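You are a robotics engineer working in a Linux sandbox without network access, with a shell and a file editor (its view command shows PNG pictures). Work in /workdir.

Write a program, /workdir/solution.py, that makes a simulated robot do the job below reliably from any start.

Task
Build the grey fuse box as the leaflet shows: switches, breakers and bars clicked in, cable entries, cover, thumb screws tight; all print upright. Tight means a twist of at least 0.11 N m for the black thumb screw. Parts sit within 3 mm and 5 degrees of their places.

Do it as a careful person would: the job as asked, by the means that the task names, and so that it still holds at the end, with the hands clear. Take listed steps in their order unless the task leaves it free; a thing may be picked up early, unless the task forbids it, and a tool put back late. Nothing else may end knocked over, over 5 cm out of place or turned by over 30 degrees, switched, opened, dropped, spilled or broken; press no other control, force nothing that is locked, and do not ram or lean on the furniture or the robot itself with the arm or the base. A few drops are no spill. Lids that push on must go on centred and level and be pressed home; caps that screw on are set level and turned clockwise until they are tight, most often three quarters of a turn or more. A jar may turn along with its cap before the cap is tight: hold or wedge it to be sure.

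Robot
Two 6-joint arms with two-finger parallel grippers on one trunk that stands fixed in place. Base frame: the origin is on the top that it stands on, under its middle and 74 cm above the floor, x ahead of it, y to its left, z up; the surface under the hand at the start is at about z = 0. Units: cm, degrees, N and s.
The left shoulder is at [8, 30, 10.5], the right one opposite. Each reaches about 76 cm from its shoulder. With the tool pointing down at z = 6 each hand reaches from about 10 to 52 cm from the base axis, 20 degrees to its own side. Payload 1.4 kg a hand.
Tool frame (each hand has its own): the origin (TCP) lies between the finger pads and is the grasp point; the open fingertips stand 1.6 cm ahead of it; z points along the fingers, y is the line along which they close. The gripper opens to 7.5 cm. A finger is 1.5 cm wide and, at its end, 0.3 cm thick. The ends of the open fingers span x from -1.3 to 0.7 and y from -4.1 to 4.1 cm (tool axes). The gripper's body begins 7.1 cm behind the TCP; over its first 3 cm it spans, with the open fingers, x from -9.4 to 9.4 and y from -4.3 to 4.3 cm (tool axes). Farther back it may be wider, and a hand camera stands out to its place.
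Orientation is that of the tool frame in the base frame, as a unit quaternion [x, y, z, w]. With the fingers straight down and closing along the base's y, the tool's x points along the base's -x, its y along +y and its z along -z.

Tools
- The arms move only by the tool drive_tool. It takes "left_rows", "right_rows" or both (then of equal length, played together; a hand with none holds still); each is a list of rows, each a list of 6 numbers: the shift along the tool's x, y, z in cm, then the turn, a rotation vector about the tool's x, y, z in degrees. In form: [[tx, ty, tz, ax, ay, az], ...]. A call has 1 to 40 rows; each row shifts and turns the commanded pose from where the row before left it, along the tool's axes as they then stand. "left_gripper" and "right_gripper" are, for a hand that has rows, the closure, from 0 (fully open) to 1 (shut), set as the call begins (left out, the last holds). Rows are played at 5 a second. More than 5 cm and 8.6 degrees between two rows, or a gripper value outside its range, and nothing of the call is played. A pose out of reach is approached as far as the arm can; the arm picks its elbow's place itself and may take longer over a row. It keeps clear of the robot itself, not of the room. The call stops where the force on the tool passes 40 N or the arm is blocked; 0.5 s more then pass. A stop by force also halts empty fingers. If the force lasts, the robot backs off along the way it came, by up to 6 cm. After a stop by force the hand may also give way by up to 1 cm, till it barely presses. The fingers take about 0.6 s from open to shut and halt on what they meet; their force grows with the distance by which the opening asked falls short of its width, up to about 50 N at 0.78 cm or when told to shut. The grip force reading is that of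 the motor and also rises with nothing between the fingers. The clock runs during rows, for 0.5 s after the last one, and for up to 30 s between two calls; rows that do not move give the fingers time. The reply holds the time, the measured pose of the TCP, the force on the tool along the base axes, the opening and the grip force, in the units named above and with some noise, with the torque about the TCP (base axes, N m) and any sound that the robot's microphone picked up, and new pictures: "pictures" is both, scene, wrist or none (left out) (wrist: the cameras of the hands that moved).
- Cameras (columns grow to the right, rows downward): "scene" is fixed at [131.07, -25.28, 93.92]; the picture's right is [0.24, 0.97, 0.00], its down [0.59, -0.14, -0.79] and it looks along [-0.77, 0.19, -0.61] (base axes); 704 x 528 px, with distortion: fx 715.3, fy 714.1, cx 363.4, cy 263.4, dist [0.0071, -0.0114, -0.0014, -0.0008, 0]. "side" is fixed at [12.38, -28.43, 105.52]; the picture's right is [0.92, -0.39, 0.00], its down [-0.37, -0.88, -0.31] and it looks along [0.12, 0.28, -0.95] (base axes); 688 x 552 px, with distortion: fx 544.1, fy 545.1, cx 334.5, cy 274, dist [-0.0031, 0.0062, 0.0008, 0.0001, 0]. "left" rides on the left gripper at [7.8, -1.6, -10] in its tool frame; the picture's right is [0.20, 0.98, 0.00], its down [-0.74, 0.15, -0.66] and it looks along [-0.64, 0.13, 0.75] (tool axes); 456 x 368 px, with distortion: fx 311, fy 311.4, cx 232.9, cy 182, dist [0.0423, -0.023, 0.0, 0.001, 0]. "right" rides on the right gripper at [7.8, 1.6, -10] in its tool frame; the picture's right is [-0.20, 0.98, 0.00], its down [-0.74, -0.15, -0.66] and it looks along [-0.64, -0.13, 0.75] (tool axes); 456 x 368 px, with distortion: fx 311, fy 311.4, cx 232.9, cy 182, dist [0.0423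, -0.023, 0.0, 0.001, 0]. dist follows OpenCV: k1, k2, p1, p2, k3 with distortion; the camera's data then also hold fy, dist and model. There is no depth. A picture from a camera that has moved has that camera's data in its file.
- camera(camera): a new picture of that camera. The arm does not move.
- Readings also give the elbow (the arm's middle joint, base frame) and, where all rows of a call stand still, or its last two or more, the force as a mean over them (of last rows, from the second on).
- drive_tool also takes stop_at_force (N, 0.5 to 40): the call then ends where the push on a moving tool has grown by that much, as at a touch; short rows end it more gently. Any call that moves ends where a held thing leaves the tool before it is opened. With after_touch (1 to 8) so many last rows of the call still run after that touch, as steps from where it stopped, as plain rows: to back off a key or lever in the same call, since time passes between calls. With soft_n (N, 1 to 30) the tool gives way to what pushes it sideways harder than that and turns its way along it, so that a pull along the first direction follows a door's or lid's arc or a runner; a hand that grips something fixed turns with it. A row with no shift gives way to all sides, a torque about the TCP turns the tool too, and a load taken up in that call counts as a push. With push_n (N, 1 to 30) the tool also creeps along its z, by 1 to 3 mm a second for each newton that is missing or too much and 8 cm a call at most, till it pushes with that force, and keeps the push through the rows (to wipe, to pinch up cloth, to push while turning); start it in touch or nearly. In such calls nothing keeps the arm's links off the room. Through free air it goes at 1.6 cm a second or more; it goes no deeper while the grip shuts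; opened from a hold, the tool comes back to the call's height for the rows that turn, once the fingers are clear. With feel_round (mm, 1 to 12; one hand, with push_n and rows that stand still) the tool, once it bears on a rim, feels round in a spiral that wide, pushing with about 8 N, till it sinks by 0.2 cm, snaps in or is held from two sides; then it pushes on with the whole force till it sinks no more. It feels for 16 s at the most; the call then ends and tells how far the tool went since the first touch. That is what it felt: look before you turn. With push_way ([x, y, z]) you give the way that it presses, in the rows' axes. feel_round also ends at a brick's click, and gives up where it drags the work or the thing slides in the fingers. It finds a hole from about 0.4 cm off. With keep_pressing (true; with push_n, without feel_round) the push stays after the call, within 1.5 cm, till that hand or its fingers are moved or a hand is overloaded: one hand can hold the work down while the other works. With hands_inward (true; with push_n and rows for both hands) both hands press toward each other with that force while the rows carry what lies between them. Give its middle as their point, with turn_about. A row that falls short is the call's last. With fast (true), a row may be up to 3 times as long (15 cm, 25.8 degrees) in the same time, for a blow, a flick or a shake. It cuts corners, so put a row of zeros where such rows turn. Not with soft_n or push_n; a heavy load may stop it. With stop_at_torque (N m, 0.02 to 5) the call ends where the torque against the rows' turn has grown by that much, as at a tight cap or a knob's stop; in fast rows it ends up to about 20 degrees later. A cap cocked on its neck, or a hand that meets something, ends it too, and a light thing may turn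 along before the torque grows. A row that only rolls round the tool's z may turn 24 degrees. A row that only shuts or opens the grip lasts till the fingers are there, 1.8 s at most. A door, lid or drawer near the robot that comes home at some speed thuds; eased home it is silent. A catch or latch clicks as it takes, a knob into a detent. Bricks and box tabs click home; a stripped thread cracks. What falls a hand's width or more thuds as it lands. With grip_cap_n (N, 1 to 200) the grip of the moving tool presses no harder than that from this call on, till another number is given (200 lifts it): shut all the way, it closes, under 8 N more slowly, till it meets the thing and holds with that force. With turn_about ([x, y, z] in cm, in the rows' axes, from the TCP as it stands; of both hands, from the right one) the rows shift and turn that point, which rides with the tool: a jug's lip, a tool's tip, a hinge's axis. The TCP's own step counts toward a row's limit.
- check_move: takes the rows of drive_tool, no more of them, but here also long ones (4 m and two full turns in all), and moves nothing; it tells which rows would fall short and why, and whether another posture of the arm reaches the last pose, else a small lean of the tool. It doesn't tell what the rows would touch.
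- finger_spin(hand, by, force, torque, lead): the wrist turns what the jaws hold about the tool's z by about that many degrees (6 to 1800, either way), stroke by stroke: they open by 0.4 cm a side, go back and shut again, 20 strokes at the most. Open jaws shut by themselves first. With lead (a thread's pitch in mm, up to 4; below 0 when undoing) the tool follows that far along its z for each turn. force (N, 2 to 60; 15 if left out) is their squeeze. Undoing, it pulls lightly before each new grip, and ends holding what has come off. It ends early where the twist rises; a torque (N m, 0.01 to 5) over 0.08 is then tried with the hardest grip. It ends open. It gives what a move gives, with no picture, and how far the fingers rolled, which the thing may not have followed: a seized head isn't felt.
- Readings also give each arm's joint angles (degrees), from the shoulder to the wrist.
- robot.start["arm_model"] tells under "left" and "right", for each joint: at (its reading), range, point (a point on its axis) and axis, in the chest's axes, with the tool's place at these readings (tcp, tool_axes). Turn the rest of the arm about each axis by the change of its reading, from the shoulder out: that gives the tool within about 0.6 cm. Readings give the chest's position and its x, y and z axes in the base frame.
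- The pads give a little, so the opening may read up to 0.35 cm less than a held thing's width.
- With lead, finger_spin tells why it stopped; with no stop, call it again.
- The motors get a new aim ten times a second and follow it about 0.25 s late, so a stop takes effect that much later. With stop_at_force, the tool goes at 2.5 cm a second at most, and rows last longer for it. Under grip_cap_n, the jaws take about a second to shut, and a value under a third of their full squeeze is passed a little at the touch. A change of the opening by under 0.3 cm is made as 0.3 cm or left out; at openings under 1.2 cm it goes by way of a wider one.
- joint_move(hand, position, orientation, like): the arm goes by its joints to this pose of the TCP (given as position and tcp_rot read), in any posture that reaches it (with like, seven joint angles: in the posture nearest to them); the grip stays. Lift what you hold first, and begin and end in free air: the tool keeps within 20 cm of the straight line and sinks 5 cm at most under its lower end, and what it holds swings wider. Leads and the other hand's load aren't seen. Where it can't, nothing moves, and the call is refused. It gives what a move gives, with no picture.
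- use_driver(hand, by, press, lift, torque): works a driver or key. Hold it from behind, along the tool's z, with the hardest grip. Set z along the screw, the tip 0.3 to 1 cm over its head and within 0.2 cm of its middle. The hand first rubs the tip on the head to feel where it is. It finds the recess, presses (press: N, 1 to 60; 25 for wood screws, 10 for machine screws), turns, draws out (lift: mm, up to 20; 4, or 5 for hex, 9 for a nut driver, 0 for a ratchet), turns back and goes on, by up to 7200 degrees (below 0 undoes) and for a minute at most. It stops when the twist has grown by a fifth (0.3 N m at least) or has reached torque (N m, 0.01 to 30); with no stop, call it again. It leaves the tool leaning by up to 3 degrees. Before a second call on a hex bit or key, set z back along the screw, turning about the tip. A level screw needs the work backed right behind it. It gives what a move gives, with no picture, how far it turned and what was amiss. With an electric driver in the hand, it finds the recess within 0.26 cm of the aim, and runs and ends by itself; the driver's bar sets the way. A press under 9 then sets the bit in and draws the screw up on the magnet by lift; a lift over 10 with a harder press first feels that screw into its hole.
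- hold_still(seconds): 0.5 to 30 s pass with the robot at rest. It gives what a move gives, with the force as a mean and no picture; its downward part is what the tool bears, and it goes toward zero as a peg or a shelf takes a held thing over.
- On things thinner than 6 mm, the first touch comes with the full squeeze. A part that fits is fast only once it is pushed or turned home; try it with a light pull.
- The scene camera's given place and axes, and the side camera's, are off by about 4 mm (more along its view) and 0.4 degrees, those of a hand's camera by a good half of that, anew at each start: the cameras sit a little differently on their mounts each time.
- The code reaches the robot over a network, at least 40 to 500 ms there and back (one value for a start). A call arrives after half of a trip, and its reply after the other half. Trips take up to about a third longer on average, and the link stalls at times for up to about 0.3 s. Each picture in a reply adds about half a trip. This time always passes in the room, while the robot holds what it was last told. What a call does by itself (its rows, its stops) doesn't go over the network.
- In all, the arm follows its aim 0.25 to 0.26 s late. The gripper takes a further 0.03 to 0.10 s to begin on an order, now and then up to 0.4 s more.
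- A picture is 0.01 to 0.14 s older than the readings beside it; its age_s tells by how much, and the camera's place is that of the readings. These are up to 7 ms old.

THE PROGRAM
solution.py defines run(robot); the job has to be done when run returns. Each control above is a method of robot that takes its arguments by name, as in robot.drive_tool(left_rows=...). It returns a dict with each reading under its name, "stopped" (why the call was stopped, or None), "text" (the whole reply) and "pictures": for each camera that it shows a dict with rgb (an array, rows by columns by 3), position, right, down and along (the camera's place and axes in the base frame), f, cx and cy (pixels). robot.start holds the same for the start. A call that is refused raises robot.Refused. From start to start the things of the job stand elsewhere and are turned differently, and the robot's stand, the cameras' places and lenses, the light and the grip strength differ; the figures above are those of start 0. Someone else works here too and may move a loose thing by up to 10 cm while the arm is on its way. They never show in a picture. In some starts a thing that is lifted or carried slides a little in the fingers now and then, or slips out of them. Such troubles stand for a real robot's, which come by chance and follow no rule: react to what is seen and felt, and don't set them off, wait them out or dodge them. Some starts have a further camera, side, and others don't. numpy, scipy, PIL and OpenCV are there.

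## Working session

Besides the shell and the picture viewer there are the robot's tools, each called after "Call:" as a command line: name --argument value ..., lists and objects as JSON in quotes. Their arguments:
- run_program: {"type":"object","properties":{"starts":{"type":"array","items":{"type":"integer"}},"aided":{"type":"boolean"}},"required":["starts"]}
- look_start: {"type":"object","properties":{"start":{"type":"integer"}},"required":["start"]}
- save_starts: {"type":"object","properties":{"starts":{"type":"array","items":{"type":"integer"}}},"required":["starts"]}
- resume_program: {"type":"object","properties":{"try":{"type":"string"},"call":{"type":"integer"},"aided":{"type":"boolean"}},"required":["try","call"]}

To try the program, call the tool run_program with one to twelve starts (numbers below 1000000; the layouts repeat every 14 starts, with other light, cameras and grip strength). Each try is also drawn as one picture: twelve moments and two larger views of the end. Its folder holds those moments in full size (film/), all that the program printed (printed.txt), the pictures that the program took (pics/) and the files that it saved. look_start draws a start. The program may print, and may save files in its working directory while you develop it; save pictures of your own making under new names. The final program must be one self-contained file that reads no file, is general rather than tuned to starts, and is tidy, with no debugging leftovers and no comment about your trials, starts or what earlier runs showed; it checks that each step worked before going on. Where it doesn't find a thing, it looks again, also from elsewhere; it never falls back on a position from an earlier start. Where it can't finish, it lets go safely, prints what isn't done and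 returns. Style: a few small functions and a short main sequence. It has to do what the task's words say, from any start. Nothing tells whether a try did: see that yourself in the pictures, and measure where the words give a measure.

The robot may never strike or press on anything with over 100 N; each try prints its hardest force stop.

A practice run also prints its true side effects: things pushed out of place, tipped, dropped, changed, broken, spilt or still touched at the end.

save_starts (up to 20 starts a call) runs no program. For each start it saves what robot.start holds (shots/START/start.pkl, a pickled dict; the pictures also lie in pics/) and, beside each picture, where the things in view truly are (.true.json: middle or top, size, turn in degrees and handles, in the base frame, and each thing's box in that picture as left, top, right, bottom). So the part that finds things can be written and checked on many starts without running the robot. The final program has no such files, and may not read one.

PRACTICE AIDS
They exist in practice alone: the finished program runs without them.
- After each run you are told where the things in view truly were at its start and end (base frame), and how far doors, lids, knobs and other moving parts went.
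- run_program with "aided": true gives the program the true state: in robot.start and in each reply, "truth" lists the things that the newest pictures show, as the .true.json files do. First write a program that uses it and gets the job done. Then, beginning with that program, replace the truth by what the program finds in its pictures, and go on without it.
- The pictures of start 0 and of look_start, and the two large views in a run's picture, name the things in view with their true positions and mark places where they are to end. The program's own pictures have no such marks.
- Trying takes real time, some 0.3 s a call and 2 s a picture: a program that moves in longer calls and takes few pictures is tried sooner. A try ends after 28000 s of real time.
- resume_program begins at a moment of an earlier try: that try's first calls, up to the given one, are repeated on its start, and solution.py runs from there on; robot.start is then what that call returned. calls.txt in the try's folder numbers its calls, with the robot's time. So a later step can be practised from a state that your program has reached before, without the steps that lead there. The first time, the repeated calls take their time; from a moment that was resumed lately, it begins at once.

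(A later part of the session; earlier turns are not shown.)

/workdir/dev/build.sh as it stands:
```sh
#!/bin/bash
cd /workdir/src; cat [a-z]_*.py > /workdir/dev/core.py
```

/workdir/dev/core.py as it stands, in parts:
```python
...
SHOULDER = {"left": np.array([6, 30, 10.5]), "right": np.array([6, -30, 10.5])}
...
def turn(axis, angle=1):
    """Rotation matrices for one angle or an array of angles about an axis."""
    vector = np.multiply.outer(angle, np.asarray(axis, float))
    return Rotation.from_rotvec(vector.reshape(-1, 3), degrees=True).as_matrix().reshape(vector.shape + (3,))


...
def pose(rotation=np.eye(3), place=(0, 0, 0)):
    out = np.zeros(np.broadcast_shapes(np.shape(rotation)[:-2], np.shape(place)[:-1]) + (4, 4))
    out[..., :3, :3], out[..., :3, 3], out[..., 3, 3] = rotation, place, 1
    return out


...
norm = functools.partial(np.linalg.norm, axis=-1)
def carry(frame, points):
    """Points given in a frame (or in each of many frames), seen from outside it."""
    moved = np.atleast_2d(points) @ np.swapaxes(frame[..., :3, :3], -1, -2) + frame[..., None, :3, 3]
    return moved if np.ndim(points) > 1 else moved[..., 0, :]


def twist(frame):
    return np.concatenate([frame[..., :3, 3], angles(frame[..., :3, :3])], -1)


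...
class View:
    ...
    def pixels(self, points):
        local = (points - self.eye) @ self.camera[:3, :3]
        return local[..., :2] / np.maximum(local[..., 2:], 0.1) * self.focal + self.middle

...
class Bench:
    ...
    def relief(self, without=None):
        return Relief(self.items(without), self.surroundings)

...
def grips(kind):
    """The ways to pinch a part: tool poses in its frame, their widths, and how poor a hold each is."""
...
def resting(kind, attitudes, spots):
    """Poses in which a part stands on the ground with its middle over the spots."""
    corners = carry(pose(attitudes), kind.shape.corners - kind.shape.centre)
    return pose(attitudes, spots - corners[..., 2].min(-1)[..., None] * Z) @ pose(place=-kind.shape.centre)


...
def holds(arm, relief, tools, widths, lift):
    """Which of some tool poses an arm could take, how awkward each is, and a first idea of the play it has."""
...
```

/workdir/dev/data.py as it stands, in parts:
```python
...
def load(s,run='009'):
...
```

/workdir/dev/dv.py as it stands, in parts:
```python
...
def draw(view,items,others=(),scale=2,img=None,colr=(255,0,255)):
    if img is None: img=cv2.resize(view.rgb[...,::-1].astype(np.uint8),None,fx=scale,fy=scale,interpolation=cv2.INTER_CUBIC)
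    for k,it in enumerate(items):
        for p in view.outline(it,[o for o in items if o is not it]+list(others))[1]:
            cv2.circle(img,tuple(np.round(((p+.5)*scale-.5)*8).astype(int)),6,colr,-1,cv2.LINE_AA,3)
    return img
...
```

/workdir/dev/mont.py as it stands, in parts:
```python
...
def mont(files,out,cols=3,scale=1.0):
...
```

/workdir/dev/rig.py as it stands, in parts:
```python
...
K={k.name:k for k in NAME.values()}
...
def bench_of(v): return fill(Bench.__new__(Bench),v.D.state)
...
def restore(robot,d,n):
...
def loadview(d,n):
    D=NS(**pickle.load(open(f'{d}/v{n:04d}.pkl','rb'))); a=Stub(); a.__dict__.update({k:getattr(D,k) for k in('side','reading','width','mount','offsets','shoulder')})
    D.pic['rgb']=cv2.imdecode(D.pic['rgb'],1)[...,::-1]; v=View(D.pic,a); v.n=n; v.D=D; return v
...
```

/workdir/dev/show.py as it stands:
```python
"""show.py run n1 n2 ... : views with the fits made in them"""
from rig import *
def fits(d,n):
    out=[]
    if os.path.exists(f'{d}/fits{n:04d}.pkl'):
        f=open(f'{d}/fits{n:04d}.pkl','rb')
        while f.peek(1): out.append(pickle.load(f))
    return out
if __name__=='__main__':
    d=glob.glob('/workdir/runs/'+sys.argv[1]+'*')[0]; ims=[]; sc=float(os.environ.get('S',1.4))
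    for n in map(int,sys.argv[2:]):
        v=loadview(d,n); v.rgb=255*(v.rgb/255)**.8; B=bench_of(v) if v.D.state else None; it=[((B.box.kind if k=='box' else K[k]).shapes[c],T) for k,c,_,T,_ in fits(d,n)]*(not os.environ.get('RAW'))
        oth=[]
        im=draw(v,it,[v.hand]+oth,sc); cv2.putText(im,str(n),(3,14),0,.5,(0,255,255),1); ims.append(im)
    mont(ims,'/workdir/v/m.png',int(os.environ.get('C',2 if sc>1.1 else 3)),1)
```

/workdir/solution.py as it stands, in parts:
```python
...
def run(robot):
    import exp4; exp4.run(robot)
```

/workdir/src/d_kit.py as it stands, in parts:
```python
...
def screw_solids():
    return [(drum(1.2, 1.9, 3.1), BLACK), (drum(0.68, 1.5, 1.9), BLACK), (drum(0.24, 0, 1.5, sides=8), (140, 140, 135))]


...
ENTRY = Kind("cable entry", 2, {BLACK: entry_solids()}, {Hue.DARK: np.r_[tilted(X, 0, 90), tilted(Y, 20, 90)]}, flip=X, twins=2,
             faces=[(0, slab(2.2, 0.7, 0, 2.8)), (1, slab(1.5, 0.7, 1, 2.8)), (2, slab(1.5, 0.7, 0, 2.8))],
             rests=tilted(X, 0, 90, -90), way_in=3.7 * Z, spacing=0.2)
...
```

```bash
cd /workdir; awk '/== ck 264 spin/{f=1} f' runs/016_start197/log.txt | cut -c1-330 | head -22; grep -m1 "spin {" runs/016_start197/log.txt | cut -c1-1200; awk '/.........########........########/{f=1} f' runs/016_start197/log.txt | grep -E "spin|fit"| tail -12| sed -E 's/(chest|left_|right_)[^;]*; //g' | cut -c1-250
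```

```text
== ck 264 spin
   spin {'hand': 'left', 'by': 360, 'force': 15, 'torque': 0.14, 'lead': 0.8} time_s: 414.5 ; left_position: [29.3, 9.66, 9.4] ; left_tcp_rot: [0.994, 0.109, 0.017, -0.017] ; left_ft_force: [0.7, 0.1, 1.8] ; left_mean force: [0.7, -0.26, 1.18] ; left_torque: [-0.03, 0.07, -0.07] ; left_gripper_width: 7.47 ; left_finger_force: 0.
   #265 414s l0 [0. 0. 0.] {'hand': 'left', 'by': 360, 'force': 15, 'torque': 0.14, 'lead': 0.8} at [29.3   9.66  9.4 ] F [0.7 0.1 1.8] w 7.47 fingers rolled: 103.0 strokes: 5
  v266 fit  box 0.60 at [36.01 -0.02  5.18] moved [ 0.1  -0.11  0.01] [0.3 0.2 0. ] TRUE grey fuse [36.1, 0.0, 4.2] y-90 t0
  v266 fit black thumb screw 0.81 at [29.38  9.61  8.09] moved [ 0.09 -0.08 -0.08] [0.2 0.1 0.3] TRUE black thu [29.1, 9.5, 8.1] y133 t0
   screw off seat [-0.12  0.04  0.34]
   spin {'hand': 'left', 'by': 360, 'force': 15, 'torque': 0.14, 'lead': 0.8} time_s: 489.3 ; left_position: [29.09, 9.08, 11.0] ; left_tcp_rot: [0.995, 0.099, 0.017, -0.02] ; left_ft_force: [0.6, 0.0, 0.3] ; left_mean force: [0.39, 0.61, -0.33] ; left_torque: [0.03, -0.02, -0.03] ; left_gripper_width: 7.45 ; left_finger_force: 
   #267 489s l0 [0. 0. 0.] {'hand': 'left', 'by': 360, 'force': 15, 'torque': 0.14, 'lead': 0.8} at [29.09  9.08 11.  ] F [0.6 0.  0.3] w 7.45 fingers rolled: 3.0 strokes: 3
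  v268 fit  box 0.42 at [36.01  0.03  5.26] moved [-0.    0.05  0.07] [-0. -0. -0.] TRUE grey fuse [36.1, -0.1, 4.2] y-90 t0
  v268 fit black thumb screw 0.87 at [29.32  9.54  8.03] moved [-0.05 -0.06 -0.06] [ 0.1 -0.  -0.2] TRUE black thu [29.1, 9.4, 8.1] y133 t0
   screw off seat [ 0.   -0.02  0.21]
   spin {'hand': 'left', 'by': 360, 'force': 15, 'torque': 0.14, 'lead': 0.8} time_s: 561.0 ; left_position: [28.8, 8.85, 11.39] ; left_tcp_rot: [0.995, 0.089, 0.027, -0.025] ; left_ft_force: [1.6, -1.4, 1.4] ; left_mean force: [1.39, -1.18, 0.89] ; left_torque: [0.02, 0.04, 0.04] ; left_gripper_width: 7.47 ; left_finger_force: 
   #269 561s l0 [0. 0. 0.] {'hand': 'left', 'by': 360, 'force': 15, 'torque': 0.14, 'lead': 0.8} at [28.8   8.85 11.39] F [ 1.6 -1.4  1.4] w 7.47 fingers rolled: 2.0 strokes: 2
  v270 fit  box 0.51 at [36.19 -0.08  5.23] moved [ 0.18 -0.11 -0.02] [0.1 0.  0.1] TRUE grey fuse [36.1, -0.1, 4.2] y-90 t0
  v270 fit black thumb screw 0.87 at [29.34  9.5   8.  ] moved [ 0.02 -0.04 -0.03] [-0.  -0.1  0.2] TRUE black thu [29.1, 9.4, 8.1] y131 t0
   screw off seat [-0.08 -0.16  0.19]
   spin {'hand': 'left', 'by': 360, 'force': 15, 'torque': 0.14, 'lead': 0.8} time_s: 629.3 ; left_position: [27.53, 8.64, 11.14] ; left_tcp_rot: [0.997, 0.068, 0.024, -0.033] ; left_ft_force: [0.1, 0.1, 1.7] ; left_mean force: [0.2, -0.56, 0.52] ; left_torque: [0.06, 0.05, -0.01] ; left_gripper_width: 0.03 ; left_finger_force: 
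   #271 629s l0 [0. 0. 0.] {'hand': 'left', 'by': 360, 'force': 15, 'torque': 0.14, 'lead': 0.8} at [27.53  8.64 11.14] F [0.1 0.1 1.7] w 0.03 fingers rolled: 2.0 strokes: 2 stopped: the grip shut on nothing
  v272 fit  box 0.71 at [36.2  -0.15  5.19] moved [ 0.01 -0.07 -0.04] [-0.1 -0.  -0.2] TRUE grey fuse [36.1, -0.1, 4.2] y-90 t0
  v272 fit black thumb screw 0.89 at [29.38  9.5   8.07] moved [0.04 0.   0.07] [-0.2 -0.2 -1.3] TRUE black thu [29.0, 9.4, 8.1] y141 t0
   screw off seat [-0.13 -0.15  0.32]
   spin {'hand': 'left', 'by': 360, 'force': 15, 'torque': 0.14, 'lead': 0.8} time_s: 631.6 ; left_position: [27.53, 8.64, 11.14] ; left_tcp_rot: [0.997, 0.068, 0.024, -0.033] ; left_ft_force: [0.5, -0.7, 0.9] ; left_mean force: [0.18, -0.34, 0.59] ; left_torque: [0.04, 0.11, -0.03] ; left_gripper_width: 0.03 ; left_finger_force
   spin {'hand': 'left', 'by': 360, 'force': 15, 'torque': 0.14, 'lead': 0.8} time_s: 414.5 ; left_position: [29.3, 9.66, 9.4] ; left_tcp_rot: [0.994, 0.109, 0.017, -0.017] ; left_ft_force: [0.7, 0.1, 1.8] ; left_mean force: [0.7, -0.26, 1.18] ; left_torque: [-0.03, 0.07, -0.07] ; left_gripper_width: 7.47 ; left_finger_force: 0.0 ; left_joint angles: [49.8, 3.9, 0.0, 108.0, 68.6, 92.6, -117.6] ; left_elbow: [8.5, 27.09, 36.78] ; right_position: [27.33, -37.3, 21.7] ; right_tcp_rot: [0.153, 0.95, -0.027, 0.27] ; right_ft_force: [0.3, -0.2, 0.0] ; right_mean force: [0.27, 0.48, -0.06] ; right_torque: [-0.01, -0.04, -0.04] ; right_gripper_width: 4.85 ; right_finger_force: 0.1 ; right_joint angles: [-20.7, -25.3, 0.0, 105.3, 68.6, 87.1, -1.6] ; right_elbow: [-2.7, -26.7, 34.41] ; chest position: [0.01, -0.0, 10.5] ; chest axes: [[1.0, 0.0, 0.0], [0.0, 1.0, 0.0], [0.0, 0.0, 1.0]] ; fingers rolled: 103.0 ; strokes: 5
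   spin {'hand': 'right', 'by': 360, 'force': 15, 'torque': 0.14, 'lead': 0.8} time_s: 736.6 ; fingers rolled: 3.0 ; strokes: 3 ; stopped: the arm has no room for the strokes
  v329 fit  box 0.01 at [36.09 -0.09  5.1 ] moved [ 0. -0.  0.] [-0.  0.  0.] TRUE grey fuse [45.6, -21.1, 4.2] y-114 t0
  v329 fit black thumb screw 0.86 at [43.13 -9.65  8.04] moved [-0.07  0.01 -0.  ] [ 0.2 -0.2  0.4] TRUE black thu [43.0, -9.5, 8.1] y91 t0
   spin {'hand': 'right', 'by': 360, 'force': 15, 'torque': 0.14, 'lead': 0.8} time_s: 760.4 ; fingers rolled: 3.0 ; strokes: 3 ; stopped: the arm has no room for the strokes
  v331 fit  box 0.00 at [36.08 -0.09  5.1 ] moved [-0.01 -0.   -0.  ] [ 0. -0. -0.] TRUE grey fuse [45.6, -21.1, 4.2] y-114 t0
  v331 fit black thumb screw 0.88 at [43.17 -9.65  8.02] moved [ 0.05 -0.   -0.02] [ 0.2 -0.   0.2] TRUE black thu [43.0, -9.5, 8.1] y92 t0
   spin {'hand': 'right', 'by': 360, 'force': 15, 'torque': 0.14, 'lead': 0.8} time_s: 784.5 ; fingers rolled: 3.0 ; strokes: 3 ; stopped: the arm has no room for the strokes
  v333 fit  box 0.00 at [36.08 -0.09  5.1 ] moved [0. 0. 0.] [ 0. -0.  0.] TRUE grey fuse [45.6, -21.0, 4.2] y-114 t0
  v333 fit black thumb screw 0.83 at [43.16 -9.65  8.02] moved [-0.01  0.    0.  ] [ 0.1 -0.1  0.2] TRUE black thu [43.0, -9.5, 8.1] y91 t0
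   spin {'hand': 'right', 'by': 360, 'force': 15, 'torque': 0.14, 'lead': 0.8} time_s: 806.0 ; fingers rolled: 1.0 ; strokes: 1 ; stopped: the grip shut on nothing
  v335 fit  box 0.00 at [36.08 -0.09  5.1 ] moved [-0.  0.  0.] [-0. -0. -0.] TRUE grey fuse [45.6, -21.0, 4.2] y-114 t0
  v335 fit black thumb screw 0.83 at [43.1  -9.58  8.  ] moved [-0.06  0.07 -0.02] [ 0.  -0.2 -0.1] TRUE black thu [43.0, -9.5, 8.1] y82 t0
```

```bash
cd /workdir; for s in 202 205; do echo == $s; grep -E "plan|lowered|felt|heard|Trouble|Error|examined|seen|spin|screw off|^left|^right" runs/016_start$s/log.txt | sed -E 's/(left|right)_[a-z_ ]+: \[[^]]*\] ; //g; s/(chest|left_|right_)[^;]*; //g; s/\{.hand.*\}//; s/black //g; s/thumb //;s/cable //' | cut -c1-150 | grep -v "again" | head -48; done
```

```text
== 202
 examined v56 entry 0.71 [18.23  0.62  1.56] moved [ 0.01 -0.36  0.12] t1 TRUE cab [17.9, 0.9, 1.4] y109 t0
 plan entry c6 l w1.4 (18,1 t1) T11 p1.0 | l w1.4 (27,4 t0) T10 p0.4
 plan entry c5 l w1.5 (27,4 t0) T10 p0.4
   lowered [-0.    0.08 -0.06  0.04 -0.06  0.14]
   seen [ 0.08  0.01 -0.17 -0.09 -0.36 -0.19]
 examined v91 entry 0.70 [ 22.8  -13.74   2.59] moved [0.49 0.11 0.05] t1 TRUE cab [22.5, -13.9, 2.6] y157 t0
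 plan entry c6 r w1.4 (23,-14 t1) T10 p0.6 | r w1.4 (27,-4 t0) T10 p0.4
 plan entry c5 r w1.5 (27,-4 t0) T9 p0.4
   lowered [ 0.09  0.29  2.72 -0.35 -0.32  0.33]
   felt [ 0.21  0.24  2.58 -2.81 -1.46 -0.33]
   lowered [ 0.09 -0.03  0.01 -0.13 -0.43 -0.14]
   seen [ 0.11 -0.04 -0.2   0.07 -0.65 -0.38]
 examined v139 white cover 0.88 [ 41.99 -28.83   3.08] moved [ 0.15 -0.2  -0.03] t1 TRUE white fus [41.9, -28.6, 3.3] y-176 t0
 plan white cover c7 r w1.0 (42,-29 t1) T10 p0.5 | r w1.0 (37,0 t0) T10 p0.5
 plan white cover c4 r w1.4 (37,0 t0) T10 p1.1
   lowered [-0.01  0.08  0.01 -0.02 -0.14 -0.1 ]
   seen [ 0.14  0.04  0.15 -0.25  0.14 -0.08]
 examined v172 screw 0.49 [ 17.06 -14.11   1.33] moved [0.3  0.42 0.11] t94 TRUE thu [16.8, -14.4, 1.3] y152 t93
 plan screw c18 r w2.4 (17,-14 t94) T4 p0.6 | r w2.4 (40,-22 t93) T3 p0.6 | r w2.4 (40,-22 t93) T33 p0.4 | r w2.4 (30,10 t0) T60 p0.4
 plan screw c15 r w2.5 (40,-22 t93) T2 p0.6 | r w2.4 (40,-22 t93) T33 p0.4 | r w2.4 (30,10 t0) T60 p0.4
 examined v200 screw 0.43 [ 39.82 -21.87   2.48] moved [-0.13 -0.29  0.16] t94 TRUE thu [39.8, -21.7, 2.5] y176 t93
 plan screw c13 r w2.4 (40,-22 t94) T34 p0.2 | r w2.4 (30,10 t0) T60 p0.4
 plan screw c8 r w2.5 (30,10 t0) T59 p0.4
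   lowered [ 0.1  -0.06  0.58 -0.51 -0.46 -0.24]
   seen [ 0.18 -0.08  0.61 -0.42 -0.19 -0.18]
left ..#########################.........
right #............####...............####
   screw off seat [ 0.02 -0.06  0.22] tilt 0.7797055042849099
   screw off seat [ 0.19 -0.14 -0.21] tilt 0.8408745694846997
== ck 241 spin
   spin  time_s: 399.2 ; fingers rolled: 103.0 ; strokes: 5
   screw off seat [-0.13 -0.07 -0.36]
   spin  time_s: 476.6 ; fingers rolled: 3.0 ; strokes: 3
   screw off seat [-0.02 -0.15 -0.35]
   spin  time_s: 544.9 ; fingers rolled: 3.0 ; strokes: 3
   screw off seat [-0.16 -0.22 -0.41]
   spin  time_s: 613.9 ; fingers rolled: 3.0 ; strokes: 3
   screw off seat [-0.18 -0.24 -0.42]
   spin  time_s: 632.7 ; fingers rolled: 0.0 ; strokes: 0 ; stopped: the grip shut on nothing
   screw off seat [-0.16 -0.28 -0.46]
 examined v256 screw 0.87 [29.47  9.45  8.22] moved [0.24 0.13 0.  ] t3 TRUE thu [29.0, 9.2, 8.1] y-135 t0
Trouble: no way to take the screw to its place
 examined v260 screw 0.89 [29.49  9.43  8.23] moved [ 0.03 -0.02  0.01] t2 TRUE thu [29.0, 9.2, 8.1] y-135 t0
 plan screw c13 r w2.4 (29,9 t2) T2 p0.1 | r w2.4 (44,-10 t1) T1 p0.4
 plan screw c6 r w2.7 (44,-10 t1) T1 p0.6
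Trouble: a part slipped from the fingers
 examined v289 screw 0.00 [ 18.21 -32.79   1.7 ] moved [0.05 0.   0.06] t176 TRUE thu [17.9, -33.2, 0.9] y168 t61
 examined v294 screw 0.90 [29.07  9.31  8.38] moved [-0.02 -0.28 -0.86] t1 TRUE thu [29.0, 9.2, 8.1] y-135 t0
== 205
 examined v55 entry 0.65 [19.22 -6.62  1.47] moved [0.11 0.06 0.12] t1 TRUE cab [18.9, -6.6, 1.4] y-5 t0
 plan entry c8 l w1.4 (19,-7 t1) T11 p0.1 | l w1.4 (27,9 t0) T10 p0.4
 plan entry c5 l w1.5 (27,9 t0) T10 p0.4
   lowered [ 0.1  -0.07  2.66 -0.03  0.61  0.11]
   felt [-0.05 -0.09  2.6  -3.03  1.67  0.11]
   lowered [ 0.09  0.1   2.67 -0.01  0.15  0.09]
   felt [-0.11  0.1   2.58 -2.27  0.65  0.01]
   lowered [ 0.17  0.11  2.61 -0.05 -0.16  0.14]
   felt [-0.03  0.04  2.52 -3.4   1.71 -0.15]
   seen [-0.    0.14  2.51 -3.9   1.69 -1.61]
 examined v162 entry 0.74 [23.49 11.64  2.45] moved [ 0.09 -0.2   0.17] t0 TRUE cab [23.2, 11.8, 2.6] y-51 t0
 plan entry c6 l w1.4 (23,12 t0) T20 p0.2 | l w1.4 (27,1 t0) T20 p0.6
 plan entry c5 l w1.6 (27,1 t0) T18 p0.6
   lowered [-0.15 -0.01 -0.07 -0.15  0.31 -0.15]
   seen [-0.23  0.04 -0.21 -0.07  0.56 -0.27]
 examined v200 white cover 0.82 [ 39.81 -21.2    3.29] moved [ 0.4  -0.1   0.25] t0 TRUE white fus [39.5, -21.0, 3.3] y-90 t0
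 plan white cover c8 r w1.0 (40,-21 t0) T20 p0.3 | r w1.0 (36,5 t0) T20 p0.3
 plan white cover c7 r w1.3 (36,5 t0) T20 p0.2
   lowered [ 0.03  0.07  0.07  0.28  0.2  -0.07]
   seen [ 0.22  0.02 -0.01  0.18 -0.12 -0.07]
 examined v237 screw 0.00 [ 25.96 -16.15   2.31] moved [0.3  0.05 0.06] t91 TRUE thu [25.9, -16.2, 2.5] y-44 t93
 examined v241 screw 0.53 [ 26.37 -16.01   2.45] moved [-0.09  0.24 -0.  ] t93 TRUE thu [25.9, -16.2, 2.5] y-44 t93
 plan screw c17 r w2.4 (26,-16 t93) T43 p0.2 | r w2.4 (30,14 t0) T50 p0.1
 plan screw c9 r w2.5 (30,14 t0) T49 p0.2
   lowered [-0.03 -0.19  1.04 -1.44 -0.19  0.08]
   felt [  0.39  -0.57   0.64 -12.72  -6.16  -3.38]
   seen [-0.07 -0.36  1.03 -2.25 -1.31 -0.33]
left ..#########################.........
right ....................................
   screw off seat [ 0.32 -0.    0.65] tilt 2.965148029830285
   screw off seat [ 0.39 -0.05  0.64] tilt 2.985452342927831
== ck 288 spin
   spin  time_s: 490.6 ; fingers rolled: 0.0 ; strokes: 0 ; stopped: the jaws are shut, and hold nothing
   screw off seat [ 0.28 -0.2   0.5 ]
   spin  time_s: 493.6 ; fingers rolled: 0.0 ; strokes: 0 ; stopped: the jaws are shut, and hold nothing
   screw off seat [ 0.36 -0.26  0.43]
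   spin  time_s: 496.5 ; fingers rolled: 0.0 ; strokes: 0 ; stopped: the jaws are shut, and hold nothing
   screw off seat [ 0.37 -0.27  0.38]
   spin  time_s: 499.5 ; fingers rolled: 0.0 ; strokes: 0 ; stopped: the jaws are shut, and hold nothing
   screw off seat [ 0.41 -0.3   0.37]
   spin  time_s: 502.5 ; fingers rolled: 0.0 ; strokes: 0 ; stopped: the jaws are shut, and hold nothing
   screw off seat [ 0.49 -0.39  0.33]
 examined v305 screw 0.43 [19.98 -9.04  1.62] moved [-0.21 -0.17  0.3 ] t93 TRUE thu [20.0, -8.9, 1.3] y42 t93
 plan screw c20 r w2.4 (20,-9 t93) T7 p0.2 | r w2.4 (18,-21 t93) T7 p0.6 | r w2.4 (18,-21 t93) T33 p0.4 | r w2.4 (44,-4 t1) T61 p0.4
 plan screw c15 r w2.5 (18,-21 t93) T7 p1.0 | r w2.4 (18,-21 t93) T33 p0.4 | r w2.4 (44,-4 t1) T61 p0.4
 examined v332 screw 0.53 [ 18.45 -21.16   1.25] moved [ 0.02 -0.13  0.03] t97 TRUE thu [18.0, -21.2, 1.3] y-160 t93
 plan screw c19 r w2.4 (18,-21 t97) T37 p0.1 | r w2.4 (44,-4 t1) T61 p0.1
 plan screw c16 r w2.6 (26,-16 t93) T33 p0.4 | r w2.4 (26,-16 t93) T33 p0.4 | r w2.4 (44,-4 t1) T61 p0.4
```

```bash
cd /workdir; cat > dev/zoom.py <<'E'
"""zoom.py run:n[:kindsuffix] ... crops round the last fitted part (or the nearest part of that kind), raw and drawn"""
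from show import *
ims=[]; R=int(os.environ.get('R',70))
for a in sys.argv[1:]:
    run,n,*k=a.split(':'); d=glob.glob('/workdir/runs/'+run.replace('_','_start'))[0]; v=loadview(d,int(n)); v.rgb=255*(v.rgb/255)**float(os.environ.get('G',.6)); B=bench_of(v)
    f=[x for x in fits(d,int(n)) if x[0]!='box']
    if k: p=min([p for p in B.parts if p.kind.name.endswith(k[0])],key=lambda p:norm(v.pixels(p.centre)-(228,110))); it=p.item
    else: it=(K[f[-1][0]].shapes[f[-1][1]],f[-1][3])
    c=v.pixels(carry(it[1],it[0].centre)); sc=160/R
    for items in ([],[it])[:1+(not os.environ.get('RAW'))]:
        im=draw(v,items,[v.hand],sc); im=cv2.getRectSubPix(im,(320,320),tuple(map(float,(c+.5)*sc))); cv2.putText(im,a,(3,14),0,.45,(0,255,255),1); ims.append(im)
mont(ims,'/workdir/v/m.png',4,1)
E
grep -E "fit black thumb" runs/016_start197/log.txt | head -9 | cut -c1-170; dev/py -c "
from rig import *
v=loadview('runs/016_start197',266); print([ (t['name'],t['size'],t['centre']) for t in v.D.truth if 'screw' in t['name'] or 'cover' in t['name']])
"; R=60 dev/py dev/zoom.py 016_197:221:screw 016_197:202:screw 016_197:266 016_197:272
```

```text
  v204 fit black thumb screw 0.57 at [ 20.11 -24.17   2.31] moved [-0.17 -0.07  0.01] [0.3 0.1 0.4] TRUE black thu [20.5, -24.2, 1.9] y28 t138
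  v209 fit black thumb screw 0.48 at [ 20.04 -24.08   2.32] moved [-0.07  0.09  0.01] [ 0.2 -0.   0.3] TRUE black thu [20.5, -24.2, 1.9] y28 t138
  v223 fit black thumb screw 0.74 at [ 13.69 -12.13   1.6 ] moved [ 0.02 -0.17  0.  ] [0.  0.2 0.3] TRUE black thu [13.6, -12.1, 1.3] y14 t93
  v228 fit black thumb screw 0.78 at [ 13.67 -12.14   1.55] moved [-0.01 -0.01 -0.05] [-0.2  0.1 -0.2] TRUE black thu [13.6, -12.1, 1.3] y14 t93
  v234 fit black thumb screw 0.81 at [ 13.59 -12.26   4.2 ] moved [0.   0.05 0.04] [ 0.9  0.1 -0.2] TRUE black thu [13.6, -12.3, 3.9] y14 t93
  v236 fit black thumb screw 0.78 at [29.53  9.42 10.78] moved [0.01 0.   0.  ] [ 0.4 -0.4  0. ] TRUE black thu [29.0, 9.3, 10.5] y-127 t0
  v242 fit black thumb screw 0.86 at [29.51  9.62  9.93] moved [ 0.02 -0.    0.  ] [-0.  0.  0.] TRUE black thu [29.0, 9.4, 9.6] y-127 t1
  v251 fit black thumb screw 0.91 at [29.48  9.83  8.48] moved [-0.16  0.21 -0.01] [-0.4  0.2  0.1] TRUE black thu [29.1, 9.5, 8.1] y-127 t0
  v254 fit black thumb screw 0.85 at [29.27  9.91  8.29] moved [-0.21  0.08 -0.19] [ 0.  -0.1 -0.4] TRUE black thu [29.1, 9.5, 8.1] y-127 t0
[('white fuse box cover', [23.0, 19.0, 4.3], [36.1, -0.1, 6.9]), ('black thumb screw', [2.5, 2.5, 3.1], [29.1, 9.5, 8.1]), ('black thumb screw', [2.5, 2.5, 3.1], [20.5, -24.2, 1.9])]
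```

View /workdir/v/m.png

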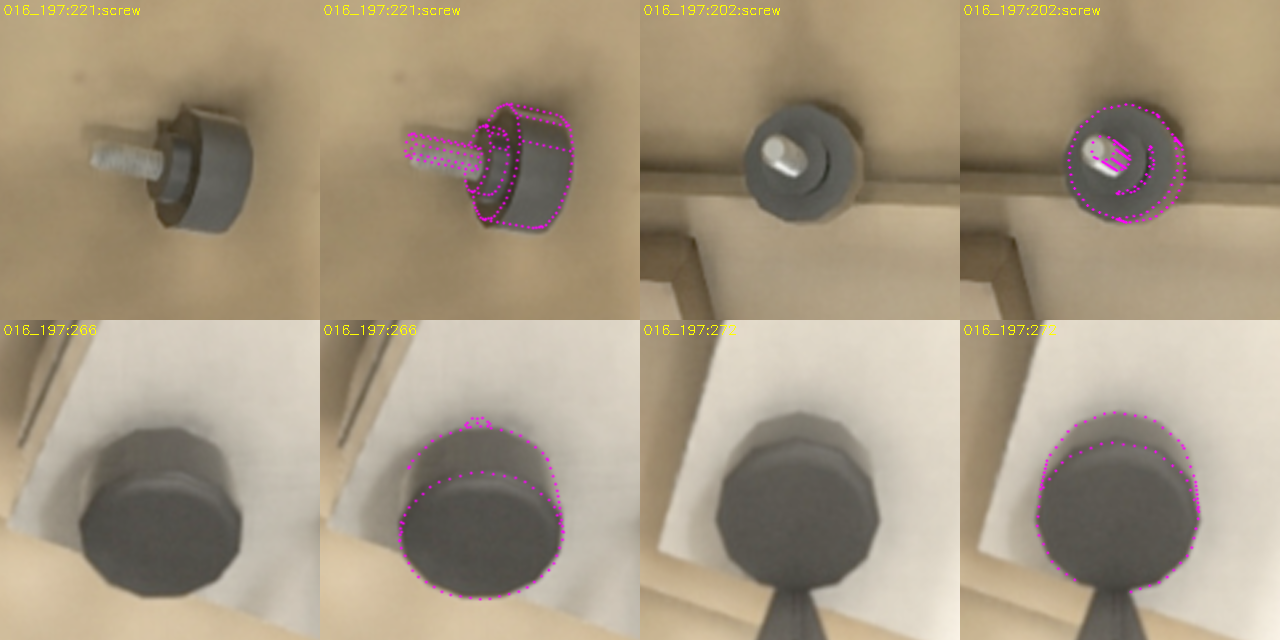

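```bash
cd /workdir; cat > dev/lg.sh <<'E'
#!/bin/bash
# lg.sh run_start pattern [from] [n]
grep -nE "$2" /workdir/runs/${1/_/_start}/log.txt | sed -E 's/(chest|left_|right_)[a-z_ ]+:[^;]*; //g; s/black //g; s/thumb //g; s/cable //g; s/ +/ /g; s/\[ /[/g; s/core\.//' | cut -c1-${W:-150} | tail -n +${3:-1} | head -${4:-40}
E
chmod +x dev/lg.sh; for s in 199 201 203; do echo == $s; dev/lg.sh 016_$s "plan|Trouble:|Error|examined|seen" 1 26; done
```

```text
== 199
33: examined v56 entry 0.81 [11.77 12.37 1.45] moved [0.02 0.01 -0. ] t1 TRUE cab [11.6, 12.5, 1.4] y-116 t0
34: plan entry c6 l w1.4 (12,12 t1) T10 p0.6 | l w1.4 (22,9 t0) T10 p0.4
48: plan entry c5 l w1.5 (22,9 t0) T10 p0.6
91: seen [0.01 0.02 -0.11 0.03 -0.26 0.19]
98: examined v110 entry 0.00 [13.25 -24.94 1.96] moved [-0.27 -0.19 0.15] t5 TRUE cab [13.3, -24.9, 1.4] y-87 t0
102: examined v114 entry 0.71 [13.64 -24.99 1.55] moved [-0.09 0.05 0.34] t1 TRUE cab [13.3, -24.9, 1.4] y-87 t0
103: plan entry c9 r w1.4 (14,-25 t1) T15 SK10 p0.4 | r w1.4 (22,1 t1) T9 p0.4
130:Trouble: the fingers met something beside the entry
144:Trouble: the right arm was stopped: stopped in row 2 (right hand): the arm was blocked (arm near the robot's body); the commanded pose is now the 
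148: examined v147 white cover 0.83 [34.28 -20.94 2.41] moved [-0.13 0.3 -0.49] t2 TRUE white fus [34.5, -21.0, 3.3] y-90 t0
149: plan white cover c7 r w1.0 (34,-21 t2) T9 p0.5 | r w1.0 (31,5 t1) T9 p0.5
163: plan white cover c7 r w1.4 (31,5 t1) T10 p0.2
250: seen [-0.92 0.36 0.93 0.77 1.06 -0.3 ]
257: examined v238 screw 0.17 [13.68 0.22 1.15] moved [0.17 0.32 0.2 ] t59 TRUE thu [13.3, 0.1, 0.9] y-32 t61
268:Trouble: no clear way for the arm
279:Trouble: no clear way for the arm
== 201
35: examined v60 entry 0.27 [20.24 8.52 0.24] moved [0.17 -0.09 -0.19] t94 TRUE cab [20.1, 8.5, 0.7] y-97 t90
39: examined v64 entry 0.77 [20.46 8.32 0.6 ] moved [-0.01 -0.14 -0.15] t91 TRUE cab [20.1, 8.5, 0.7] y-97 t90
40:Trouble: no way to take the entry to its place
44: examined v68 entry 0.76 [20.48 8.34 0.61] moved [0.02 0.02 0. ] t90 TRUE cab [20.1, 8.5, 0.7] y-97 t90
45:Trouble: no way to take the entry to its place
49: examined v72 entry 0.77 [20.45 8.36 0.62] moved [-0.03 0.02 0.01] t90 TRUE cab [20.1, 8.5, 0.7] y-97 t90
50:Trouble: no way to take the entry to its place
54: examined v76 entry 0.75 [20.46 8.31 0.63] moved [0.01 -0.05 0.01] t90 TRUE cab [20.1, 8.5, 0.7] y-97 t90
55:Trouble: no way to take the entry to its place
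59: examined v80 entry 0.76 [20.48 8.31 0.59] moved [0.03 -0. -0.04] t90 TRUE cab [20.1, 8.5, 0.7] y-97 t90
60:Trouble: no way to take the entry to its place
64: examined v84 entry 0.78 [20.46 8.35 0.6 ] moved [-0.02 0.04 0.01] t90 TRUE cab [20.1, 8.5, 0.7] y-97 t90
65:Trouble: no way to take the entry to its place
69: examined v88 entry 0.76 [20.45 8.34 0.61] moved [-0.02 -0.01 0. ] t90 TRUE cab [20.1, 8.5, 0.7] y-97 t90
70:Trouble: no way to take the entry to its place
74: examined v92 entry 0.76 [20.44 8.35 0.62] moved [-0.01 0.01 0.02] t90 TRUE cab [20.1, 8.5, 0.7] y-97 t90
75:Trouble: no way to take the entry to its place
79: examined v96 entry 0.77 [20.46 8.34 0.64] moved [0.02 -0.01 0.02] t91 TRUE cab [20.1, 8.5, 0.7] y-97 t90
80:Trouble: no way to take the entry to its place
84: examined v100 entry 0.76 [20.45 8.39 0.57] moved [-0.01 0.05 -0.07] t90 TRUE cab [20.1, 8.5, 0.7] y-97 t90
85:Trouble: no way to take the entry to its place
89: examined v104 entry 0.77 [20.46 8.3 0.66] moved [0.01 -0.09 0.09] t91 TRUE cab [20.1, 8.5, 0.7] y-97 t90
90:Trouble: no way to take the entry to its place
94: examined v108 entry 0.75 [20.46 8.32 0.61] moved [-0. 0.02 -0.06] t90 TRUE cab [20.1, 8.5, 0.7] y-97 t90
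95:Trouble: no way to take the entry to its place
99: examined v112 entry 0.74 [20.48 8.36 0.64] moved [0.02 0.04 0.03] t91 TRUE cab [20.1, 8.5, 0.7] y-97 t90
== 203
33: examined v56 entry 0.74 [22.54 2.95 2.49] moved [0.13 0.11 0.09] t1 TRUE cab [22.3, 2.8, 2.6] y41 t0
34: plan entry c6 l w1.4 (23,3 t1) T9 p0.6 | l w1.4 (27,4 t0) T10 p0.4
48: plan entry c5 l w1.5 (27,4 t0) T10 p0.4
96: seen [0.14 0.03 -0.21 0.13 -0.43 -0.21]
101: examined v111 entry 0.45 [20.48 -12.25 1.88] moved [0.24 -0.02 0.45] t19 TRUE cab [20.4, -12.2, 2.0] y-130 t22
102: plan entry c7 l w1.4 (20,-12 t19) T14 p0.6 | l w1.4 (27,-4 t0) T10 p0.4
117: plan entry c5 l w1.5 (27,-4 t0) T9 p0.6
187: seen [0. -0.07 2.61 2.05 -2.65 -1.41]
192: examined v182 white cover 0.80 [39.73 -26.34 3.3 ] moved [0.08 -0.12 0.16] t0 TRUE white fus [39.5, -26.0, 3.3] y-90 t0
193: plan white cover c8 r w1.0 (40,-26 t0) T20 p0.3 | r w1.0 (36,0 t0) T20 p0.3
208: plan white cover c7 r w1.4 (36,0 t0) T20 p0.2
232: seen [-0.06 -0.04 -0.01 0.06 -0.05 0.16]
236: examined v218 screw 0.44 [25.12 -24.92 2.33] moved [-0.06 0.03 0.08] t94 TRUE thu [25.0, -24.8, 2.5] y48 t93
237: plan screw c20 r w0.5 (25,-25 t94) T16 p0.4 | r w0.5 (31,-29 t93) T17 p0.6 | r w2.4 (31,-29 t93) T33 p0.4 | r w2.4 (29,9 t0) T60 p0.4
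251: plan screw c15 r w0.6 (31,-29 t93) T18 p0.5 | r w2.4 (31,-29 t93) T33 p0.4 | r w2.4 (29,9 t0) T60 p0.4
265: examined v245 screw 0.48 [21.76 -20.14 1.54] moved [-0.11 -0.01 0.38] t101 TRUE thu [21.8, -20.0, 1.4] y-138 t101
266: plan screw c19 r w2.4 (22,-20 t101) T22 p0.4 | r w2.4 (26,-21 t93) T13 p0.6 | r w2.4 (26,-21 t93) T33 p0.4 | r w2.4 (29,9 t0) T60 p0.4
280: plan screw c15 r w2.6 (26,-21 t93) T14 p0.6 | r w2.4 (26,-21 t93) T33 p0.4 | r w2.4 (29,9 t0) T60 p0.4
295: examined v273 screw 0.53 [26.1 -21.25 2.43] moved [0.01 0.23 0.01] t93 TRUE thu [26.0, -21.1, 2.5] y-163 t93
296: plan screw c13 r w2.4 (26,-21 t93) T33 p0.4 | r w2.4 (29,9 t0) T60 p0.2
299:Trouble: the screw has moved
307: examined v285 screw 0.00 [31.76 -28.93 2.43] moved [0.26 -0.26 -0.23] t92 TRUE thu [32.2, -28.7, 2.5] y-3 t93
311: examined v289 screw 0.44 [32.45 -24.43 2.4 ] moved [0.25 0.16 0.13] t93 TRUE thu [32.3, -24.3, 2.5] y-120 t93
312: plan screw c17 l w2.4 (32,-24 t93) T43 p0.2 | l w2.4 (29,9 t0) T50 p0.1
327: plan screw c12 l w2.5 (29,9 t0) T50 p0.1
378: seen [0.52 0.69 1.09 3.77 -1.09 -1.81]
```

```bash
cd /workdir; sed -n '104,147p' runs/016_start199/log.txt | sed -E 's/ +/ /g; s/\[ /[/g; s/black cable //' | cut -c1-330 | grep -vE "^ #(11[6-9]|12[0-2]) " | head -36; dev/py -c "
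from rig import *
for s in (197,199,201,202,203,205):
    D=pickle.load(open(sorted(glob.glob(f'runs/016_start{s}/ck*.pkl'))[0],'rb'))
    print(s,[np.r_[a['offsets'],a['shoulder']-SHOULDER[a['side']]].round(1).tolist() for a in D['arms']],twist(D['box'])[[0,1,5]])
"
```

```text
 #115 229s r14 [-1.66 0.28 0.58] {'right_gripper': 0.52} at [12.88 -22.59 7.03] F [0.5 1.2 -0.1] w 3.6 right hand out of reach, approached as far as the arm can: row 5 (row 5: the arm would meet the robot's body; short by 0.0 cm and 3.0 degrees)
 v116 fit entry 0.89 at [13.48 -25.11 1.47] moved [-0.15 -0.11 -0.08] [-0. 0.2 -0.4] TRUE black cab [13.3, -24.9, 1.4] y-87 t0
 #123 238s r1 [-0.17 0.06 0.23] at [13.59 -23.93 5.75] F [1.8 1.9 0.9] w 3.6 
 #124 239s r1 [-0.17 0.07 0.24] at [13.66 -24.1 5.52] F [0. 1.6 0.7] w 3.6 
 #125 240s r1 [-0.18 0.09 0.23] at [13.6 -24.27 5.4 ] F [-1.2 0.9 -1.4] w 3.6 right hand out of reach, approached as far as the arm can: row 1 (row 1: the arm would meet the robot's body; short by 0.2 cm and 4.0 degrees)
 #126 242s r1 [-0.14 0.12 0.17] at [13.59 -24.26 5.4 ] F [0.4 1.3 -0.1] w 3.6 right hand out of reach, approached as far as the arm can: row 1 (row 1: the arm would meet the robot's body; short by 0.2 cm and 6.0 degrees)
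 #127 243s r1 [-0.15 0.13 0.17] at [13.59 -24.26 5.39] F [0.7 1.2 0.3] w 3.6 right hand out of reach, approached as far as the arm can: row 1 (row 1: the arm would meet the robot's body; short by 0.3 cm and 6.0 degrees)
 #128 244s r1 [-0.15 0.13 0.17] at [13.59 -24.26 5.39] F [0.7 0.6 1.3] w 3.6 right hand out of reach, approached as far as the arm can: row 1 (row 1: the arm would meet the robot's body; short by 0.2 cm and 6.0 degrees)
 #129 245s r1 [-0.15 0.13 0.17] at [13.59 -24.26 5.39] F [0.7 0.6 0.2] w 3.6 right hand out of reach, approached as far as the arm can: row 1 (row 1: the arm would meet the robot's body; short by 0.3 cm and 6.0 degrees)
 #130 247s r1 [-0.15 0.13 0.17] at [13.59 -24.26 5.39] F [0.6 1. 0.5] w 3.6 right hand out of reach, approached as far as the arm can: row 1 (row 1: the arm would meet the robot's body; short by 0.3 cm and 6.0 degrees)
 #131 249s r5 [0.54 -0.57 -0.95] at [13.05 -23.73 6.21] F [-0.1 -1.8 -1.1] w 3.6 
 v132 fit entry 0.78 at [13.3 -25.09 1.46] moved [-0.18 0.02 -0.01] [-0. 0.5 0.3] TRUE black cab [13.3, -24.9, 1.4] y-87 t0
 #133 251s r1 [-0.1 0.09 0.44] at [13.21 -23.88 5.89] F [-0.1 1.5 1.5] w 3.6 
 #134 252s r1 [-0.09 0.09 0.46] at [13.24 -24.15 5.48] F [1. 2.9 0.3] w 3.6 
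 #135 253s r1 [-0.07 0.11 0.46] at [13.2 -24.18 5.28] F [0.9 4.2 5. ] w 3.6 
 #136 254s r1 [-0.1 0.12 0.51] at [13.32 -24.09 5.11] F [2.2 3.8 7.1] w 3.6 
 #137 256s r1 [-0.14 0.11 0.61] at [13.31 -24.48 4.24] F [2.4 2.8 0.5] w 3.6 right hand out of reach, approached as far as the arm can: row 1 (row 1: the arm would meet the robot's body; short by 0.3 cm and 4.0 degrees)
 #138 257s r1 [-0.08 0.09 0.38] at [13.31 -24.46 4.24] F [1.6 0.8 -0.4] w 3.6 right hand out of reach, approached as far as the arm can: row 1 (row 1: the arm would meet the robot's body; short by 0.4 cm and 6.0 degrees)
 #139 258s r1 [-0.09 0.09 0.38] at [13.33 -24.48 4.24] F [0.1 0.8 0.6] w 3.6 right hand out of reach, approached as far as the arm can: row 1 (row 1: the arm would meet the robot's body; short by 0.4 cm and 6.0 degrees)
 #140 260s r3 [0.17 -0.09 -1.24] at [13.28 -24.06 5.36] F [-2. -3.4 -1.2] w 3.6 
Trouble: the fingers met something beside the cable entry
 #141 261s r3 [0. 0. 0.] {'right_gripper': 0.52} at [13.24 -24.03 5.32] F [-1.5 -1.7 -1.4] w 3.6 
 #142 263s r4 [0.04 -0.06 -4.44] at [14.13 -22.71 9.35] F [1.3 1.5 0.8] w 3.6 
== ck 142 entry
 #143 264s r7 [-4.41 -2.39 1.09] {'right_gripper': 0.0} at [14.06 -22.72 9.33] F [-0.2 -1.2 -1.1] w 7.49 stopped in row 2 (right hand): the arm was blocked (arm near the robot's body); the commanded pose is now the measured one
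Traceback (most recent call last):
 File "/workdir/dev/core.py", line 1101, in look_at
 self.move(arm, goal, relief, opening=OPENING)
 ~~~~~~~~~^^^^^^^^^^^^^^^^^^^^^^^^^^^^^^^^^^^^
 File "/workdir/dev/core.py", line 1095, in move
 arm.travel(goal, relief, **options)
 ~~~~~~~~~~^^^^^^^^^^^^^^^^^^^^^^^^^
 File "/workdir/dev/core.py", line 740, in travel
 raise Trouble(f"the {self.side} arm was stopped: {stopped}")
core.Trouble: the right arm was stopped: stopped in row 2 (right hand): the arm was blocked (arm near the robot's body); the commanded pose is now the measured one
== ck 143 white cover
197 [[0.6, -0.3, 0.3, 0.0, 1.7, 0.3, 0.3, 0.2, -0.1], [0.4, 0.1, 0.3, 0.9, 3.1, 1.5, 0.3, 0.4, 0.2]] [ 36.23   0.07 -90.28]
199 [[0.0, -0.1, 0.1, -1.5, -1.5, -0.9, -0.6, -0.3, 0.1], [-0.4, -0.2, 0.2, -1.2, 0.4, -0.6, -0.4, 0.3, 0.0]] [ 31.25   4.99 -89.58]
201 [[0.4, -0.5, 0.1, -0.0, 0.7, -0.1, 0.0, -0.0, -0.2], [-0.5, -0.3, 0.7, 2.8, -1.0, -3.3, 1.5, 0.3, -0.2]] [ 36.15   0.07 -89.85]
202 [[0.2, -0.3, 0.4, 2.5, -0.3, -3.2, 1.2, 0.3, -0.2], [-0.2, 0.0, 0.2, 5.2, 2.3, -3.4, 2.2, 0.8, -0.3]] [ 36.23   0.11 -89.85]
203 [[-0.6, 0.2, -0.1, 3.8, -1.9, -4.0, 1.5, 0.3, -0.0], [0.3, 0.3, 0.4, -5.3, 2.1, 2.3, -2.1, -0.0, 0.6]] [ 36.17   0.01 -89.9 ]
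205 [[0.0, -0.1, 0.1, 2.8, -0.3, 2.5, 1.1, -0.2, -0.1], [-0.9, 0.0, 0.0, -2.1, -1.3, -2.4, -0.8, 0.2, 0.2]] [ 36.2    4.99 -89.64]
```

```bash
cd /workdir; sed -i 's/(drum(1.2, 1.9, 3.1), BLACK), (drum(0.68/(drum(1.22, 1.9, 3.1), BLACK), (drum(0.68/' src/d_kit.py; bash dev/build.sh; cat > /tmp/t.py <<'E'
from rig import *
d='/workdir/runs/016_start201'; n=sorted(int(f[-8:-4]) for f in glob.glob(d+'/ck*.pkl'))[3]
F=restore(None,d,n); B=F.bench
p=min([p for p in B.parts if p.kind is ENTRY],key=lambda p:norm(p.centre-(20,8,0))); print(p.centre,p.pose[:3,:3].round(2).tolist())
frames,widths,poor=grips(ENTRY); rel=B.relief(p)
def info(place,tag):
    for arm in F.arms:
        T=place@frames; ch,c,pl=holds(arm,rel,T,widths,Z)
        print(tag,arm.side,{w:sorted(set(np.degrees(np.arccos(-T[ch][widths[ch]==w][:,2,2])).round(-1).tolist())) for w in np.unique(widths[ch])})
info(p.pose,'here')
for t in (0,90,-90): info(resting(ENTRY,turn(Z,0)@turn(X,t),np.array([30,-28,0.]))if 0 else resting(ENTRY,turn(Z,90)@turn(X,t),np.array([16,25.,0])),'park%d'%t)
for t in (0,90,-90): info(resting(ENTRY,turn(Z,0)@turn(X,t),np.array([30,12.,8])),'air%d'%t)
E
dev/py /tmp/t.py
```

```text
[20.48  8.34  0.61] [[0.11, 0.01, -0.99], [0.99, 0.0, 0.11], [0.0, -1.0, -0.01]]
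here left {np.float64(4.4): [0.0, 10.0, 20.0, 30.0, 40.0]}
here right {np.float64(4.4): [0.0, 10.0, 20.0, 30.0, 40.0]}
park0 left {np.float64(1.4): [0.0, 10.0, 20.0, 30.0, 40.0]}
park0 right {np.float64(1.4): [30.0, 40.0, 50.0]}
park90 left {np.float64(2.8): [0.0, 10.0, 20.0, 30.0]}
park90 right {np.float64(2.8): [30.0, 40.0]}
park-90 left {np.float64(2.8): [0.0, 10.0, 20.0, 30.0]}
park-90 right {np.float64(2.8): [30.0, 40.0]}
air0 left {np.float64(1.4): [0.0, 10.0, 20.0, 30.0, 40.0, 50.0, 60.0], np.float64(4.4): [0.0, 10.0, 20.0, 30.0, 40.0, 50.0]}
air0 right {np.float64(1.4): [10.0, 20.0, 30.0, 40.0, 50.0, 60.0], np.float64(4.4): [20.0, 30.0, 40.0, 50.0, 60.0]}
air90 left {np.float64(2.8): [0.0, 10.0, 20.0, 30.0, 40.0, 50.0, 60.0], np.float64(4.4): [0.0, 10.0, 20.0, 30.0, 40.0, 50.0]}
air90 right {np.float64(2.8): [10.0, 20.0, 30.0, 40.0, 50.0, 60.0], np.float64(4.4): [10.0, 20.0, 30.0, 40.0, 50.0, 60.0]}
air-90 left {np.float64(2.8): [0.0, 10.0, 20.0, 30.0, 40.0, 50.0, 60.0], np.float64(4.4): [0.0, 10.0, 20.0, 30.0, 40.0, 50.0]}
air-90 right {np.float64(2.8): [10.0, 20.0, 30.0, 40.0, 50.0, 60.0], np.float64(4.4): [10.0, 20.0, 30.0, 40.0, 50.0, 60.0]}
```

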